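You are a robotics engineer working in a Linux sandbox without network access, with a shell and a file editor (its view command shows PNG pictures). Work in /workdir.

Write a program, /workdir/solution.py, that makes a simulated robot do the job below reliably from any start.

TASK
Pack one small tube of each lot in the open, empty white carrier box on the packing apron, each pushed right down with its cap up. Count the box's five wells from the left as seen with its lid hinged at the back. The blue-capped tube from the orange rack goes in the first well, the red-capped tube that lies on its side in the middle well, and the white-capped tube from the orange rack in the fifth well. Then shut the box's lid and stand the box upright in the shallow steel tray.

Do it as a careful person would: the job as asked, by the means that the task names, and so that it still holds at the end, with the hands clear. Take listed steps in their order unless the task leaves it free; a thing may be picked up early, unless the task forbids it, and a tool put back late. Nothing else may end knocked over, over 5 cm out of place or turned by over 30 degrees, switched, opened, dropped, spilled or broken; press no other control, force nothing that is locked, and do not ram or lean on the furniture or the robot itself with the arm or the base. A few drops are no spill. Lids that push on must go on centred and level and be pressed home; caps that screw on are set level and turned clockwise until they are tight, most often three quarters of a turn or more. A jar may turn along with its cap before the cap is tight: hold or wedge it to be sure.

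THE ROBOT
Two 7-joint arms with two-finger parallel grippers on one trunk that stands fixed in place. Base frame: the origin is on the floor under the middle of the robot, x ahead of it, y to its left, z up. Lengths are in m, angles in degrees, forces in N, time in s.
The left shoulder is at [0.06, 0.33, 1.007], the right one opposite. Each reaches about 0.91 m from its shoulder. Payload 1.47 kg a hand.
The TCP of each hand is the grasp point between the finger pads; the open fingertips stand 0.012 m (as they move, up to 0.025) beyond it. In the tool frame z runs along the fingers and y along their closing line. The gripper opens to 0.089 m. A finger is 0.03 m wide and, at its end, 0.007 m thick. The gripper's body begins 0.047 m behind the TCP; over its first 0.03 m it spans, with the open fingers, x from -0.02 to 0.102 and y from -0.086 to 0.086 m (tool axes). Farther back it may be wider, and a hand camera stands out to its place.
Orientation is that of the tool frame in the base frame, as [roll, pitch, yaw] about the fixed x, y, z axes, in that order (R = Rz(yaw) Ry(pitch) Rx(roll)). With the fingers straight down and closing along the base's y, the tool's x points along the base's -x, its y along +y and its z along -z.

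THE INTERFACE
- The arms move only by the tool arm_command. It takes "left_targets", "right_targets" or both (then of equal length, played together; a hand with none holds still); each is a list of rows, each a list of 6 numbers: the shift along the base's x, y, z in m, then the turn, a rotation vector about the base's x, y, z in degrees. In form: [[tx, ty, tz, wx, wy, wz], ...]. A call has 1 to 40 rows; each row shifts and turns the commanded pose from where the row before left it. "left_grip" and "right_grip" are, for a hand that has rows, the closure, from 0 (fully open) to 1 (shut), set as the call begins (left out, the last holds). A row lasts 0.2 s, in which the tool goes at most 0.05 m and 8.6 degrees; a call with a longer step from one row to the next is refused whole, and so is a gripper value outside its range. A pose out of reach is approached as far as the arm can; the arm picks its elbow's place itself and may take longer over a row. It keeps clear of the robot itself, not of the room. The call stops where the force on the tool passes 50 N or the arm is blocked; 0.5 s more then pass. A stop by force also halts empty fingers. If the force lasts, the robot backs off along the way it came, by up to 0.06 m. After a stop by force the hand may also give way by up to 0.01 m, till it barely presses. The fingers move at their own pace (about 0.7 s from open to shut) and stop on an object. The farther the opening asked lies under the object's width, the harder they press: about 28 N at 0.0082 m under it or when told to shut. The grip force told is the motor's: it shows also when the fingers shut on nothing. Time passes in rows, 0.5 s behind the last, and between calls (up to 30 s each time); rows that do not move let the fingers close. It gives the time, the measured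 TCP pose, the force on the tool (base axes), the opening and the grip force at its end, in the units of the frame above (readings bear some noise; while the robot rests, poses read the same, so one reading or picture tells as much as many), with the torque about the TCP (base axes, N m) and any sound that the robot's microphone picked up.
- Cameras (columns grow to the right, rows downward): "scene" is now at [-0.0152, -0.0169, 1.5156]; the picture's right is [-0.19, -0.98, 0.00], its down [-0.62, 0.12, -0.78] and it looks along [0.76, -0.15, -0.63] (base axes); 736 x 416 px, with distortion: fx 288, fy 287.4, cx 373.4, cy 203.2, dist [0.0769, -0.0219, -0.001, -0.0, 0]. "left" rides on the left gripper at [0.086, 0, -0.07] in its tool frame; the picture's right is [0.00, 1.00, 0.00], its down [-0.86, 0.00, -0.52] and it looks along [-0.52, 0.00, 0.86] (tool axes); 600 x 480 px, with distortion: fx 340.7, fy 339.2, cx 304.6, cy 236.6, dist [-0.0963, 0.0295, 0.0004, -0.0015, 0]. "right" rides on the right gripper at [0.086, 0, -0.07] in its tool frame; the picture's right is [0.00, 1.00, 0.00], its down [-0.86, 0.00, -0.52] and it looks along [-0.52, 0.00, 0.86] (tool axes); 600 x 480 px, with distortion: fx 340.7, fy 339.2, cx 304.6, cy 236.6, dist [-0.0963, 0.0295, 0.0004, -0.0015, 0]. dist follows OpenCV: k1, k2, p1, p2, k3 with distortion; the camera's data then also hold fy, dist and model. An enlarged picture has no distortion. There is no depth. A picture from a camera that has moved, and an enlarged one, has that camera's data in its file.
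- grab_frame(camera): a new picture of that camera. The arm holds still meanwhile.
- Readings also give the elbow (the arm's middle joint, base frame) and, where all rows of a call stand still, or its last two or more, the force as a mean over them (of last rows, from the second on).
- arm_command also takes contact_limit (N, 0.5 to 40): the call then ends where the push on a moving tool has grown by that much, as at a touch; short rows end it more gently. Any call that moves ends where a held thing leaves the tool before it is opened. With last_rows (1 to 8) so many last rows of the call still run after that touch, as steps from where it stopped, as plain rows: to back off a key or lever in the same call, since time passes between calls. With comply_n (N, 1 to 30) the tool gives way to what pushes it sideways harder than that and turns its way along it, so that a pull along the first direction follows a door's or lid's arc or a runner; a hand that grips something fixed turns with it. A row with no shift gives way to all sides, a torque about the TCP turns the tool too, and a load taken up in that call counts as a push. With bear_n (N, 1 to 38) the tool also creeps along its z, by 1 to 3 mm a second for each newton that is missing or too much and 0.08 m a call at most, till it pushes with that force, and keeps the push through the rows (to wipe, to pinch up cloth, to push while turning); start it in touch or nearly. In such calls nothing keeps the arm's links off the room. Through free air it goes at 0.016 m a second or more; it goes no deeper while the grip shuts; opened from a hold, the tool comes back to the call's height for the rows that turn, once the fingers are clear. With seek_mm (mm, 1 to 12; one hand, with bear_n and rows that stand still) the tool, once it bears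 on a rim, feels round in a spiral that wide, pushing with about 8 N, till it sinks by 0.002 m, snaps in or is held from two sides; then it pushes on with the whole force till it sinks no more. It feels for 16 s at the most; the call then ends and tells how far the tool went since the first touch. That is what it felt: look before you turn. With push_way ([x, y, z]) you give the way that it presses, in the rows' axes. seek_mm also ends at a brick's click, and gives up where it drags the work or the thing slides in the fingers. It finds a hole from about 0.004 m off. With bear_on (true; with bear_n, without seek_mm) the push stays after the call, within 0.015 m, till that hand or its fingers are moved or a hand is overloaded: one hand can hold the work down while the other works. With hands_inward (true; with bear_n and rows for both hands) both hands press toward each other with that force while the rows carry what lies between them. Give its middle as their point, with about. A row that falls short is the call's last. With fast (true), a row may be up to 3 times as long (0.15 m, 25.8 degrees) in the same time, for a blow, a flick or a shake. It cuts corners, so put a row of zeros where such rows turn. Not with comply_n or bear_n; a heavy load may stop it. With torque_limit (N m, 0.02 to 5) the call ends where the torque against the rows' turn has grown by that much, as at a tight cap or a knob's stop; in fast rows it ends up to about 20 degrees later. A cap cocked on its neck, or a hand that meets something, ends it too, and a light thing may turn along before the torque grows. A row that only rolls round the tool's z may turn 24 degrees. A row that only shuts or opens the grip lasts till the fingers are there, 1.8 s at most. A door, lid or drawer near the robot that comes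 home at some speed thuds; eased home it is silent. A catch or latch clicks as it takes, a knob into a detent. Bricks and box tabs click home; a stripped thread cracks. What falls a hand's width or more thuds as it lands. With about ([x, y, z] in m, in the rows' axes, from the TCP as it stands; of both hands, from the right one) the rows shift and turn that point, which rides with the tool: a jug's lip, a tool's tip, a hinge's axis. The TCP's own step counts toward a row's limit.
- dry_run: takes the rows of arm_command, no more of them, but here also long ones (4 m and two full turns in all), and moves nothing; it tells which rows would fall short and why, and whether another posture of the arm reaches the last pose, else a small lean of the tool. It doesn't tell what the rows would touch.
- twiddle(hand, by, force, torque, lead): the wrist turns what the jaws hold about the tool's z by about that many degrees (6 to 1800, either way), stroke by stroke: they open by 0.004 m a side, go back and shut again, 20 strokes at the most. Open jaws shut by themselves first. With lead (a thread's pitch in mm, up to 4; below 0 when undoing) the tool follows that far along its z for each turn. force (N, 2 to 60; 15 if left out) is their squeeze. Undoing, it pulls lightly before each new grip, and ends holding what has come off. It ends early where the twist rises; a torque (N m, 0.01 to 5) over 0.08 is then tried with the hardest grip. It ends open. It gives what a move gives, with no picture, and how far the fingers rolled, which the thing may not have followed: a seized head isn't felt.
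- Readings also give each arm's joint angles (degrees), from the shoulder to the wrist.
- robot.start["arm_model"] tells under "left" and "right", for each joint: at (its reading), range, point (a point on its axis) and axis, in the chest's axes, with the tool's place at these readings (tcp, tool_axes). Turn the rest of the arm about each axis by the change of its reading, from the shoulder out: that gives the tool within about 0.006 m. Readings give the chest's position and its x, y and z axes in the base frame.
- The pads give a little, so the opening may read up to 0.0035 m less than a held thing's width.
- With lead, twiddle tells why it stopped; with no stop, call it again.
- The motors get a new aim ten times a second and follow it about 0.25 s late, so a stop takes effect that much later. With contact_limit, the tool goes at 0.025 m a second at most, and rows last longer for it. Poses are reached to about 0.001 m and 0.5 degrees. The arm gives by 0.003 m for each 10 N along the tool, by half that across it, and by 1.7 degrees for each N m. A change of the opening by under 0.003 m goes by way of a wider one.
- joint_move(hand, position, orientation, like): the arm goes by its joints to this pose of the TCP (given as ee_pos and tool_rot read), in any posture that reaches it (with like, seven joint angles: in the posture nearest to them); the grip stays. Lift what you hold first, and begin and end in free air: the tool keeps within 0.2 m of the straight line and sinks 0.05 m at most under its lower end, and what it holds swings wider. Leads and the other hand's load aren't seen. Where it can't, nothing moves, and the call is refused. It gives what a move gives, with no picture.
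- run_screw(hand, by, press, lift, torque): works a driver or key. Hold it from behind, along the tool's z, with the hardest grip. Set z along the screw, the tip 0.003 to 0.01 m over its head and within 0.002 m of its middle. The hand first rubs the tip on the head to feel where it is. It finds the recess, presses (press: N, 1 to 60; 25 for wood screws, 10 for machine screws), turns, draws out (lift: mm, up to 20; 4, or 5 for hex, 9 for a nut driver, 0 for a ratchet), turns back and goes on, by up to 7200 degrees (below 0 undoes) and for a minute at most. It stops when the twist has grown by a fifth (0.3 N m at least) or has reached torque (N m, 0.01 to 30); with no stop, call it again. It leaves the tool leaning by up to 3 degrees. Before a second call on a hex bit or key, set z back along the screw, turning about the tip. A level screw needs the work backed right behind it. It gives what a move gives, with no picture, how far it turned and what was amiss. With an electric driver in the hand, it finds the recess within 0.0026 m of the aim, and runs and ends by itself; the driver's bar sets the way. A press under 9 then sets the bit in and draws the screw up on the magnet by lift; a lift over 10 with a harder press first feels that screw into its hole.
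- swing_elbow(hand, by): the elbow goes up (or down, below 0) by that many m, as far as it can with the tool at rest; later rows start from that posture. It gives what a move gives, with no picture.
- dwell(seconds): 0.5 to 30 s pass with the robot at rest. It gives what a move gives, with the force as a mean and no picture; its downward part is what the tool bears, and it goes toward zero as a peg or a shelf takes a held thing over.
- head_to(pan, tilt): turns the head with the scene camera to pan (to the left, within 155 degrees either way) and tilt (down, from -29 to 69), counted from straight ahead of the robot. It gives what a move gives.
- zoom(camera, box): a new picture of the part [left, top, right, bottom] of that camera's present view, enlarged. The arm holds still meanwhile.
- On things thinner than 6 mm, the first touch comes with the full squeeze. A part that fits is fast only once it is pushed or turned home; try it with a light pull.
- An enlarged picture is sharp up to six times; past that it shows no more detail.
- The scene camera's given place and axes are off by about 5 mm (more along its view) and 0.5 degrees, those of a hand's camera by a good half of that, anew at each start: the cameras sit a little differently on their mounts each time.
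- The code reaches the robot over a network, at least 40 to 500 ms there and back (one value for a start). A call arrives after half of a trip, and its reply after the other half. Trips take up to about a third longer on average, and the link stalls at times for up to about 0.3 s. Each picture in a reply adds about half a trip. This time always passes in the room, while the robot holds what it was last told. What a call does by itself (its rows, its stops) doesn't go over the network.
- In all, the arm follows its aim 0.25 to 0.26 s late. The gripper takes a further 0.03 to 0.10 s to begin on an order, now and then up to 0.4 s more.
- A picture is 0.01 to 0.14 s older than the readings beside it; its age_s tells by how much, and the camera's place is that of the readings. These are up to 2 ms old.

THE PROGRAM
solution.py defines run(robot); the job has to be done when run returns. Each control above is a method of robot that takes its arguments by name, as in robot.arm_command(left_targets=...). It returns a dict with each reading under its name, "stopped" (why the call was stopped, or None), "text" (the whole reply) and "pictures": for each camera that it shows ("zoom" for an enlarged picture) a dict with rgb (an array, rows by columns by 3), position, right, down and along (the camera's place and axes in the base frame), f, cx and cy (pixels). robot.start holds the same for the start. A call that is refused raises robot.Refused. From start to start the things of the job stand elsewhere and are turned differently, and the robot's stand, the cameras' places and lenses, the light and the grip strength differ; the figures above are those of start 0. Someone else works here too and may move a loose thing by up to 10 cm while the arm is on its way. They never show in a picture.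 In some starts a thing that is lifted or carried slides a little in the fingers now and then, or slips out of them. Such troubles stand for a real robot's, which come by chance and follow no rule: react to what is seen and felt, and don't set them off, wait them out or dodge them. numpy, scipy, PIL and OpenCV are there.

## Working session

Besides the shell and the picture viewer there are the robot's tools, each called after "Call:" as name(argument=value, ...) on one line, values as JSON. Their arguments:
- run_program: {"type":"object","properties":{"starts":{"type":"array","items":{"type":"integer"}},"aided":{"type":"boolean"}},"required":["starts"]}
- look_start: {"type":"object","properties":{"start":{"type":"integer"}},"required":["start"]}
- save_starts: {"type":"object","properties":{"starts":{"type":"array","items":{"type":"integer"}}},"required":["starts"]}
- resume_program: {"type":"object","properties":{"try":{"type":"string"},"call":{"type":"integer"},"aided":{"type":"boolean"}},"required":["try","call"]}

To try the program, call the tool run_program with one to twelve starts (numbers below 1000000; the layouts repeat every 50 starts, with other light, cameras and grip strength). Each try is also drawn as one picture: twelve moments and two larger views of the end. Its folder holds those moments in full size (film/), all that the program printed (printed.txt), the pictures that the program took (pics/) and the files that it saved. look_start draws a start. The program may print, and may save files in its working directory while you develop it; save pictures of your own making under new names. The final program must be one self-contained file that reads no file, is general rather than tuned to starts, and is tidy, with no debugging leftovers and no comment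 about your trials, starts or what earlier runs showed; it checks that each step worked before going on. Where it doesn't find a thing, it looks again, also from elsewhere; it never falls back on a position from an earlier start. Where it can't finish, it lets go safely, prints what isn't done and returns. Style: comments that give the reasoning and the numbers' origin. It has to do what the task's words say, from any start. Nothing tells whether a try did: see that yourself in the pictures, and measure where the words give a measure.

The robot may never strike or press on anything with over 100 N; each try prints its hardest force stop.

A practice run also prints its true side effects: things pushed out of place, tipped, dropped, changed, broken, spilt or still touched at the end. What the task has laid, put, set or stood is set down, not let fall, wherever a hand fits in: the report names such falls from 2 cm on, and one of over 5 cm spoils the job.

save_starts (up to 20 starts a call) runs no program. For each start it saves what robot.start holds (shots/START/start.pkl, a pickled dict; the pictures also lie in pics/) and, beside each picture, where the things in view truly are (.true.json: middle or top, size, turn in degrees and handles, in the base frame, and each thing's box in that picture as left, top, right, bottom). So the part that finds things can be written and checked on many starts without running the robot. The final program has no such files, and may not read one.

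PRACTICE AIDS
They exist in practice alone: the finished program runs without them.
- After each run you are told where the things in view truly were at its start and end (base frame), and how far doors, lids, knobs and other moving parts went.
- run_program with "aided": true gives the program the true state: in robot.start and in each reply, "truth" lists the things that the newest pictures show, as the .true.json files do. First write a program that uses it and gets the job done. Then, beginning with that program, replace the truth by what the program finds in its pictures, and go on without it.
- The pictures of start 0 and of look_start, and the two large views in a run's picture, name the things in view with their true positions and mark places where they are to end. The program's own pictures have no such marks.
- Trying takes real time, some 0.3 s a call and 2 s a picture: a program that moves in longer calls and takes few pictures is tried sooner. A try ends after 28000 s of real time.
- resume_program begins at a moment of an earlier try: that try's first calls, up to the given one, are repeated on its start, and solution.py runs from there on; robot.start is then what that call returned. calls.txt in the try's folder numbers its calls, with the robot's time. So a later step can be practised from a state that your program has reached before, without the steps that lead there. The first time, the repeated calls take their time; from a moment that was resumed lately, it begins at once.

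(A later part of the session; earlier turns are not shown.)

View /tmp/m.png

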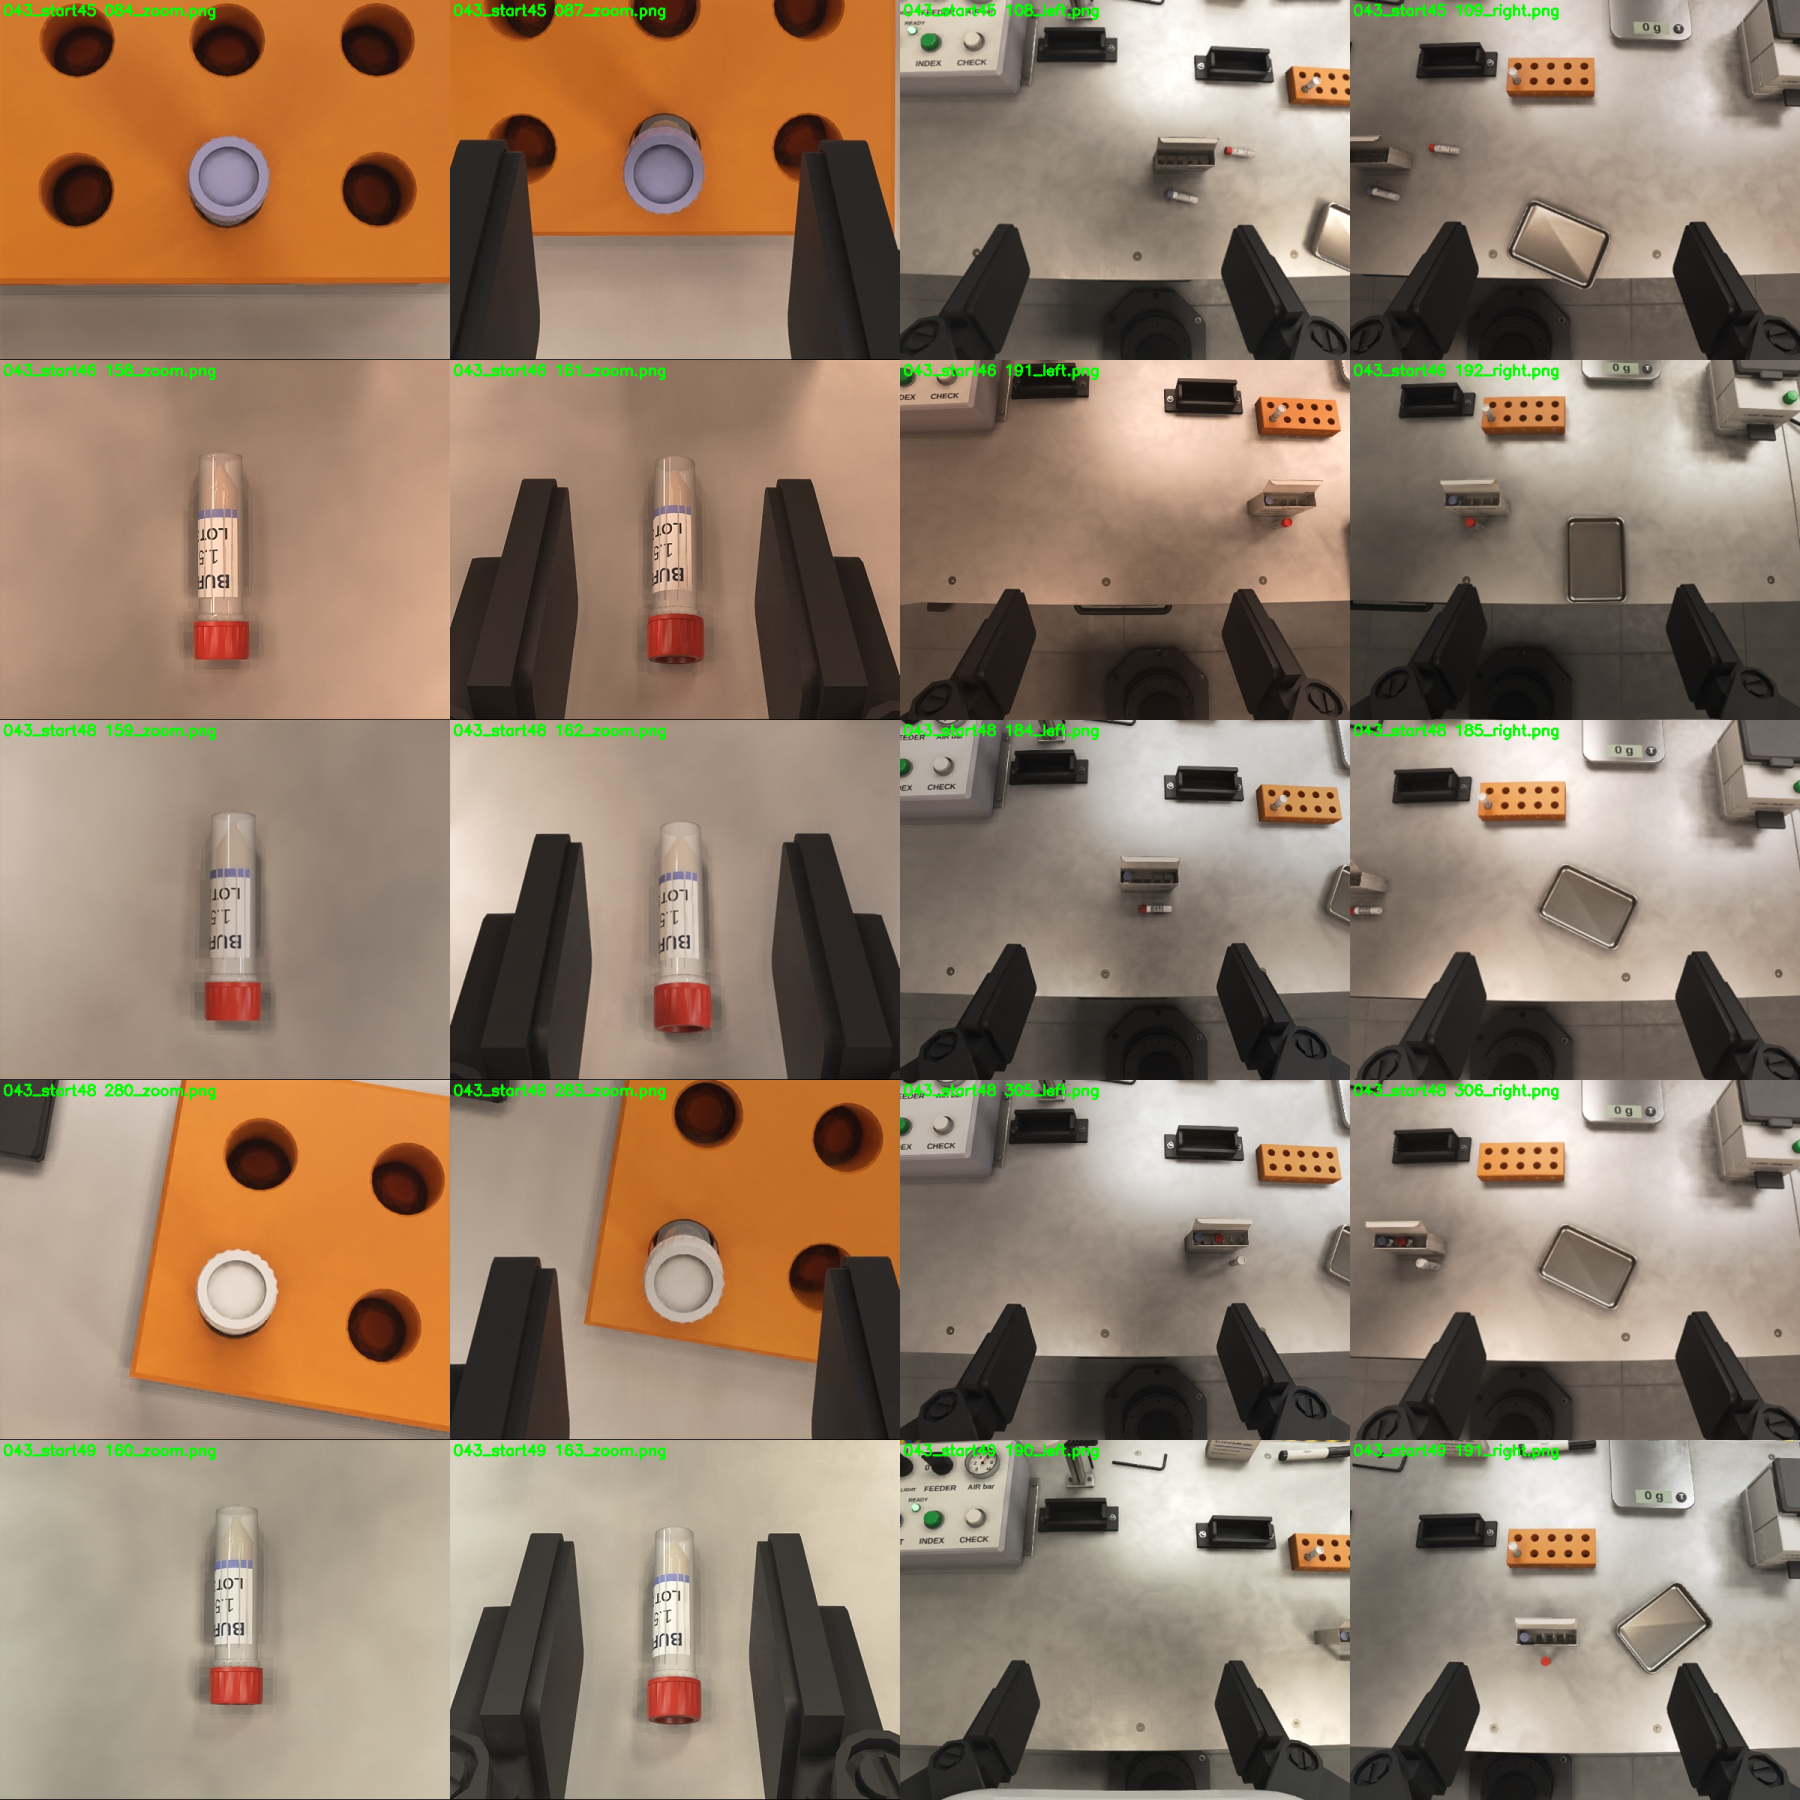

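```bash
cd /workdir && grep -n -E "^class |    def |^def " solution.py | sed -n 60,200p; grep -n -i -E "dwell|sleep|slip|slid" solution.py; for p in "45 86 108" "46 160 191" "48 160 185" "48 282 305" "49 162 190"; do set -- $p; echo "== $1"; sed -n "$2,$3p" runs/043_start$1/calls.txt | tr '\n' ';'; echo; done
```

```text
424:    def swing_to(self, pose, *then):
432:    def over(self, pose):
436:    def fly(self, *poses, then=(), width=OPEN):
444:    def park(self):
454:def route(hand, start, goal, load, levels, blocks, table, edge):
519:def through_lens(lens, p):
532:class Picture:
535:    def __init__(self, data, hand, hands):
549:    def tinted(self, tint):
554:    def without(self, blocks):
561:    def frame(self, mount=None):
566:    def eye(self):
569:    def scale(self, points):
573:    def project(self, points, mount=None):
577:    def normals(self, points, tangents):
583:    def read(self, image, points):
586:    def shows(self, points):
589:    def colour(self, points):
599:    def hide(self, points, margin):
609:def sample(image, pixels):
617:def blurred(image, sigma):
621:def steps(image, sigma):
627:def planes(field):
636:def line(a, b, count, sign=0):
642:def rectangle(length, width, height, corner=0.0, sign=0):
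649:def arc(centre, outward, radius, eye):
659:def flanks(a, b, radius, eye):
666:def cylinder(a, b, radius, eye):
670:def placed(edges, poses):
680:def agreement(picture, edges, poses, play):
699:def search(sights, places, yaw, span, play, finest=0.0006):
718:def matches(picture, edges, pose, reach):
740:def robust(misses, slack, soft):
742:    def residuals(change):
749:def fit(sights, guess, slack):
755:        def misses(change):
769:class Thing:
781:    def __init__(self, foot, yaw, name):
785:    def at(self, foot, yaw):
788:    def place(self, points):
791:    def local(self, points):
795:    def crown(self):
798:    def blocks(self):
801:    def shape(self):
804:    def sights(self, picture):
808:    def exact_sights(self, picture):
811:    def looks_right(self, picture):
815:    def hunt(self, pictures, reach, span, depth=0.0):
822:    def refined(self, pictures, depth=0.0):
829:class Rack(Thing):
833:    def sights(self, picture):
837:class Tray(Thing):
845:    def contains(self, points):
849:    def walls(self):
854:class ShutBox(Thing):
860:    def looks_right(self, picture):
866:    def grasps(self):
872:class Box(Thing):
887:    def well(self, colour, height):
890:    def blocks(self):
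893:    def exact_sights(self, picture):
897:    def looks_right(self, picture):
903:    def lid_seen(self, pictures):
910:    def views(self, hand, slant=0):
916:    def side_grasp(self, end):
921:    def grasps(self):
930:class Tube(Thing):
939:    def ends(self):
942:    def along(self, distance):
945:    def sights(self, picture):
948:    def looks_right(self, picture):
957:class StandingTube(Tube):
966:    def sights(self, picture):
972:    def exact_sights(self, picture):
980:    def cap_grasps(self, hand):
985:class LyingTube(Tube):
992:    def sights(self, picture):
1003:    def hunt(self, pictures, reach, span, depth=0.0):
1009:    def cap_grasps(self, hand):
1015:    def grasps(self):
1038:class Scene:
1041:    def __init__(self, link, hands):
1047:    def blocks(self, *but):
1050:    def fixtures(self, front=0.0):
1054:    def station(self):
1061:    def obstacles(self, thing, *but):
1068:    def apron(self, front, back, step, sides=(-0.52, 0.34)):
1072:    def look(self, hand, at=None, width=None):
1092:    def recognise(self, hands, thing, reach, span):
1102:    def confirm(self, name, *hands, reach=0.009):
1110:    def find_edge(self, pictures):
1117:    def hints(self, kind, name, places, pictures):
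1139:    def candidates(self, name, kinds, depth, pictures):
1163:    def lookouts(self):
1183:    def by_reach(self, thing):
1187:    def survey(self, boxes, tubes):
1213:    def study_box(self, hand):
1227:        def reading(flip, depth):
1247:            def misses(change):
1272:class Job:
1275:    def __init__(self, robot):
1287:    def box(self):
1290:    def other(self, hand):
1295:    def fits(self, hand, grasp, thing, *but):
1304:    def trying(self, grasp):
1312:    def take(self, hand, thing, grasp):
1329:    def in_hand(self, points):
1334:    def carry(self, hand, goal, levels):
1351:    def set_down(self, hand, grasp):
1358:    def spots(self, near):
1363:    def is_free(self, thing, margin):
1366:    def in_tray(self, thing):
1369:    def move(self, name, goals):
1410:    def cap_grasp(self, tube, *but):
1418:    def suits(self, box, margin):
1429:    def working_place(self):
1447:        def distance(foot):
1451:        def cost(box, margin):
1468:    def half_way(self, name):
1473:    def stage(self):
1484:    def lay_ready(self, name):
1490:        def ready(goal):
1506:    def pick(self, name):
1531:    def sight_bottom(self, hand, bottom):
1545:    def insert(self, hand):
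1550:        def over(height, aside=TCP):
1590:    def press(self, hand, name):
1620:    def shut_lid(self):
1630:        def finger(back, height):
1654:    def stand_in_tray(self):
1669:    def work(self):
1696:    def put_down(self, hand):
1710:    def lower(self, hand):
1714:    def withdraw(self, hand):
1721:    def clear_up(self):
1732:    def undone(self):
1739:def attempt(step, *arguments):
1749:def run(robot):
174:            self.reply, self.at_rest = reply, control == "dwell"
457:    What slips from a low carry falls only a little and stays on the apron. This is a shortest
1076:            self.link.call("dwell", seconds=0.5)
1149:            # These tubes come from the rack, and one that has slipped may lie on top of it.
1352:        """Lower the load till it touches, a little farther if it has slid up, and let go."""
1432:        A tube that slips can skitter some 0.1, so the best place is 0.17 from the table's edge,
1460:                # The margin allows for the box's sliding in the fingers.
1538:        # The tube can slide and swing between the pads, but hardly along their closing line.
1546:        """Lower the held tube into its well as far as the fingers can follow, and let it slide down."""
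1557:        # The tube comes from in front of its own well, so that it cannot slip into another.
1566:            self.loose.discard(tube.name)  # should it slip from here on, its well is the first place to look
1577:                raise Trouble("the tube has slid too far up between the fingers")
== 45
86 168.1 s dwell;87 168.4 s grab_frame;88 168.8 s grab_frame;89 170.2 s zoom;90 170.9 s zoom;91 172.3 s zoom;92 173.6 s zoom;93 174.3 s zoom;94 174.8 s zoom;95 176.2 s zoom;96 179.0 s zoom;97 180.9 s zoom;98 181.4 s zoom;99 184.6 s joint_move;100 187.1 s arm_command;101 188.4 s dwell;102 188.8 s zoom;103 192.5 s arm_command;104 193.8 s dwell;105 194.1 s zoom;106 196.7 s arm_command;107 198.0 s dwell;108 198.3 s zoom;
== 46
160 251.5 s dwell;161 251.8 s grab_frame;162 252.1 s grab_frame;163 253.1 s zoom;164 254.2 s zoom;165 255.2 s zoom;166 256.2 s zoom;167 257.6 s zoom;168 259.1 s zoom;169 260.6 s zoom;170 261.0 s zoom;171 261.3 s zoom;172 264.0 s joint_move;173 266.7 s arm_command;174 267.9 s dwell;175 268.1 s zoom;176 271.1 s arm_command;177 272.2 s dwell;178 272.5 s zoom;179 275.4 s arm_command;180 276.6 s dwell;181 276.8 s zoom;182 279.8 s arm_command;183 281.0 s dwell;184 281.2 s zoom;185 283.5 s arm_command;186 284.8 s dwell;187 285.0 s zoom;188 298.3 s arm_command;189 299.5 s dwell;190 299.7 s zoom;191 303.6 s arm_command;
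== 48
160 265.1 s zoom;161 266.7 s zoom;162 266.9 s zoom;163 269.1 s joint_move;164 270.7 s arm_command;165 271.9 s dwell;166 272.1 s zoom;167 274.8 s arm_command;168 276.0 s dwell;169 276.1 s zoom;170 278.4 s arm_command;171 279.6 s dwell;172 279.8 s zoom;173 282.5 s arm_command;174 283.7 s dwell;175 283.8 s zoom;176 286.1 s arm_command;177 287.2 s dwell;178 287.4 s zoom;179 300.4 s arm_command;180 301.6 s dwell;181 301.7 s zoom;182 305.6 s arm_command;183 306.4 s arm_command;184 307.3 s arm_command;185 309.3 s arm_command;
== 48
282 444.7 s joint_move;283 446.5 s arm_command;284 447.7 s dwell;285 447.8 s zoom;286 450.7 s arm_command;287 451.9 s dwell;288 452.1 s zoom;289 454.4 s arm_command;290 455.6 s dwell;291 455.7 s zoom;292 458.5 s arm_command;293 459.6 s dwell;294 459.8 s zoom;295 462.1 s arm_command;296 463.3 s dwell;297 463.5 s zoom;298 476.6 s arm_command;299 477.8 s dwell;300 478.0 s zoom;301 481.9 s arm_command;302 482.8 s arm_command;303 483.7 s arm_command;304 485.6 s arm_command;305 487.1 s arm_command;
== 49
162 251.7 s grab_frame;163 252.6 s zoom;164 253.5 s zoom;165 254.3 s zoom;166 255.0 s zoom;167 256.4 s zoom;168 257.7 s zoom;169 257.9 s zoom;170 258.1 s zoom;171 260.6 s joint_move;172 262.0 s arm_command;173 263.1 s dwell;174 263.2 s zoom;175 265.9 s arm_command;176 266.9 s dwell;177 267.0 s zoom;178 269.2 s arm_command;179 270.2 s dwell;180 270.3 s zoom;181 273.0 s arm_command;182 274.1 s dwell;183 274.2 s zoom;184 276.4 s arm_command;185 277.4 s dwell;186 277.5 s zoom;187 291.3 s arm_command;188 292.4 s dwell;189 292.5 s zoom;190 296.3 s arm_command;
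```

```bash
cd /workdir && sed -n 1334,1350p solution.py; sed -n 1506,1590p solution.py; grep -n -i -E "open\(|pickle|np\.load|imread|truth|start [0-9]" solution.py; python3 -m py_compile solution.py && echo compiles
```

```text
    def carry(self, hand, goal, levels):
        (thing, _, _, grasp), scene = self.load, self.scene
        shape, blocks = self.in_hand(thing.shape()), scene.blocks(thing.name) + [scene.fixtures()]
        # First straight up, to the lowest level at which the load is clear of everything.
        for level in levels:
            lift = UP * (scene.table + level - hand.place(shape)[:, 2].min())
            if lift[2] > 0.004 and clearance(hand.place(shape) + lift, blocks) > 0.005:
                break
        start, manner = hand.pose.moved(lift), {"point": shape.mean(0), "step": 0.02, "turn": 7}
        with self.trying(grasp):
            way = route(hand, start, goal, shape, levels, blocks, scene.table, scene.edge)
            # The arm gets round a limit that it overruns only a little, by swinging its elbow.
            if hand.ease(start, *way, **manner) < -10:
                raise Trouble(f"the {hand.name} arm cannot carry it there from this grasp")
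        hand.shift(lift)
        hand.go(*way, **manner)

    def pick(self, name):
        """Take a tube by its cap; gives the hand that holds it."""
        for _ in range(2):
            if not self.cap_grasp(self.scene.things[name]):
                self.lay_ready(name)
        tube = self.scene.things[name]
        way = self.cap_grasp(tube)
        if not way:
            raise Trouble(f"the {name} tube cannot be taken by its cap")
        hand, k = way
        grasp, lean = tube.cap_grasps(hand)[k], tube.UPRIGHT
        packing = Pose(self.box.well(name, 0.1), self.box.yaw + np.copysign(90, lean), lean)
        hand.fly(viewpoint(tube.crown, grasp.pose.yaw, 36, 0.22), then=(grasp.pose, packing))
        with self.trying(grasp):
            # A look from above, and a last one from just over the grasp.
            for reach, height in ((0.012, 0.04), (0.006, None)):
                tube = self.scene.confirm(name, hand, reach=reach)
                grasps = tube.cap_grasps(hand)
                if not grasps:
                    raise Trouble(f"the {name} tube has turned out of reach")
                if height:
                    hand.go(grasps[k].off(height), width=tube.WIDTH)
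            self.take(hand, tube, grasps[k])
        return hand

    def sight_bottom(self, hand, bottom):
        """Measure with both cameras where the held tube's lower end is, in the tool frame."""
        expected = hand.place(bottom)
        pictures = [self.scene.look(one, expected, 0.06) for one in (self.other(hand), hand)]
        for picture in pictures:
            picture.clear[:] = 1  # it is seen between the fingers, closer to them than their mask's margin
        sights = [(picture, arc(TCP, -UP, 0.005, picture.eye - expected)) for picture in pictures]
        # The tube can slide and swing between the pads, but hardly along their closing line.
        places = expected + lattice((-0.008, 0.008), (-0.003, 0.003), (-0.008, 0.008), step=0.001) @ hand.axes.T
        pose, share = fit(sights, search(sights, places, 0, 0, 0.001)[0][0], (0.003, 0.003, 0.003, 0))
        if share < 0.55:
            raise Trouble("the tube does not hang from the fingers as it should")
        return (pose[:3] - hand.tcp) @ hand.axes

    def insert(self, hand):
        """Lower the held tube into its well as far as the fingers can follow, and let it slide down."""
        tube, watcher = self.load[0], self.other(hand)
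        top, bottom = self.in_hand(tube.ends)

        def over(height, aside=TCP):
            """The pose with the tube upright, its bottom so high in its well, and the hand in front."""
            lean = np.degrees(np.arctan2((top - bottom)[0], (bottom - top)[2]))
            lean = np.copysign(np.clip(abs(lean), 26, 35), lean)
            at = self.box.well(tube.name, height) + self.box.axes @ aside
            return Pose(at, self.box.yaw + np.copysign(90, lean), lean, bottom)

        # The tube comes from in front of its own well, so that it cannot slip into another.
        gate = [0, -0.032, 0]
        self.carry(hand, over(tube.LEVELS[0], gate), tube.LEVELS)
        # The other hand looks along the row of wells, across the holding hand's own view.
        view = viewpoint(self.box.well(tube.name, 0.065), self.box.yaw + 90 - 90 * watcher.side, 76, 0.25)
        watcher.fly(view.moved(UP * 0.05 - heading(view.yaw) * 0.05), view)
        hand.go(over(0.061, gate), step=0.012, point=bottom)
        for aside in np.array([[0, 0, 0], [0, 0, 0], [1, 0, 0], [-1, 0, 0], [0, 1, 0], [0, -1, 0]]) * 0.0009:
            self.scene.confirm("box", watcher, hand, reach=0.006)
            self.loose.discard(tube.name)  # should it slip from here on, its well is the first place to look
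            hand.go(over(0.060), step=0.012, point=bottom)
            bottom = self.sight_bottom(hand, bottom)
            hand.settle(over(0.056, aside), bottom)
            # The wells proper begin at the dividers, 0.035 high; steer the bottom down to there.
            for height in (0.049, 0.043, 0.039, 0.036):
                hand.shift((over(height, aside).place(bottom) - hand.place(bottom)) * [0.8, 0.8, 1])
            # Go on down till the fingertips' slanting edge is 0.001 over the front wall's rim.
            near, far = self.box.local(hand.place(np.array([[-0.015, 0, 0.025], [0.015, 0, 0.025]])))
            room = near[2] + (far[2] - near[2]) * (-0.011 - near[1]) / (far[1] - near[1]) - 0.052
            if room < 0.006:
                raise Trouble("the tube has slid too far up between the fingers")
            if not hand.shift(-UP * min(room, 0.02), 0.002, touch=3):
                break
            # It stands on a divider. Draw it out and measure again, then feel round a little.
            hand.go(over(0.061), over(0.061, gate), step=0.012, point=bottom)
        else:
            raise Trouble(f"the {tube.name} tube does not enter its well")
        hand.release(0.021)
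        del self.scene.things[tube.name]
        hand.shift(UP * 0.02 - self.box.axes[:, 1] * 0.01)
        hand.shift(UP * 0.04 - self.box.axes[:, 1] * 0.04, 0.02)
        hand.park()

    def press(self, hand, name):
compiles
```

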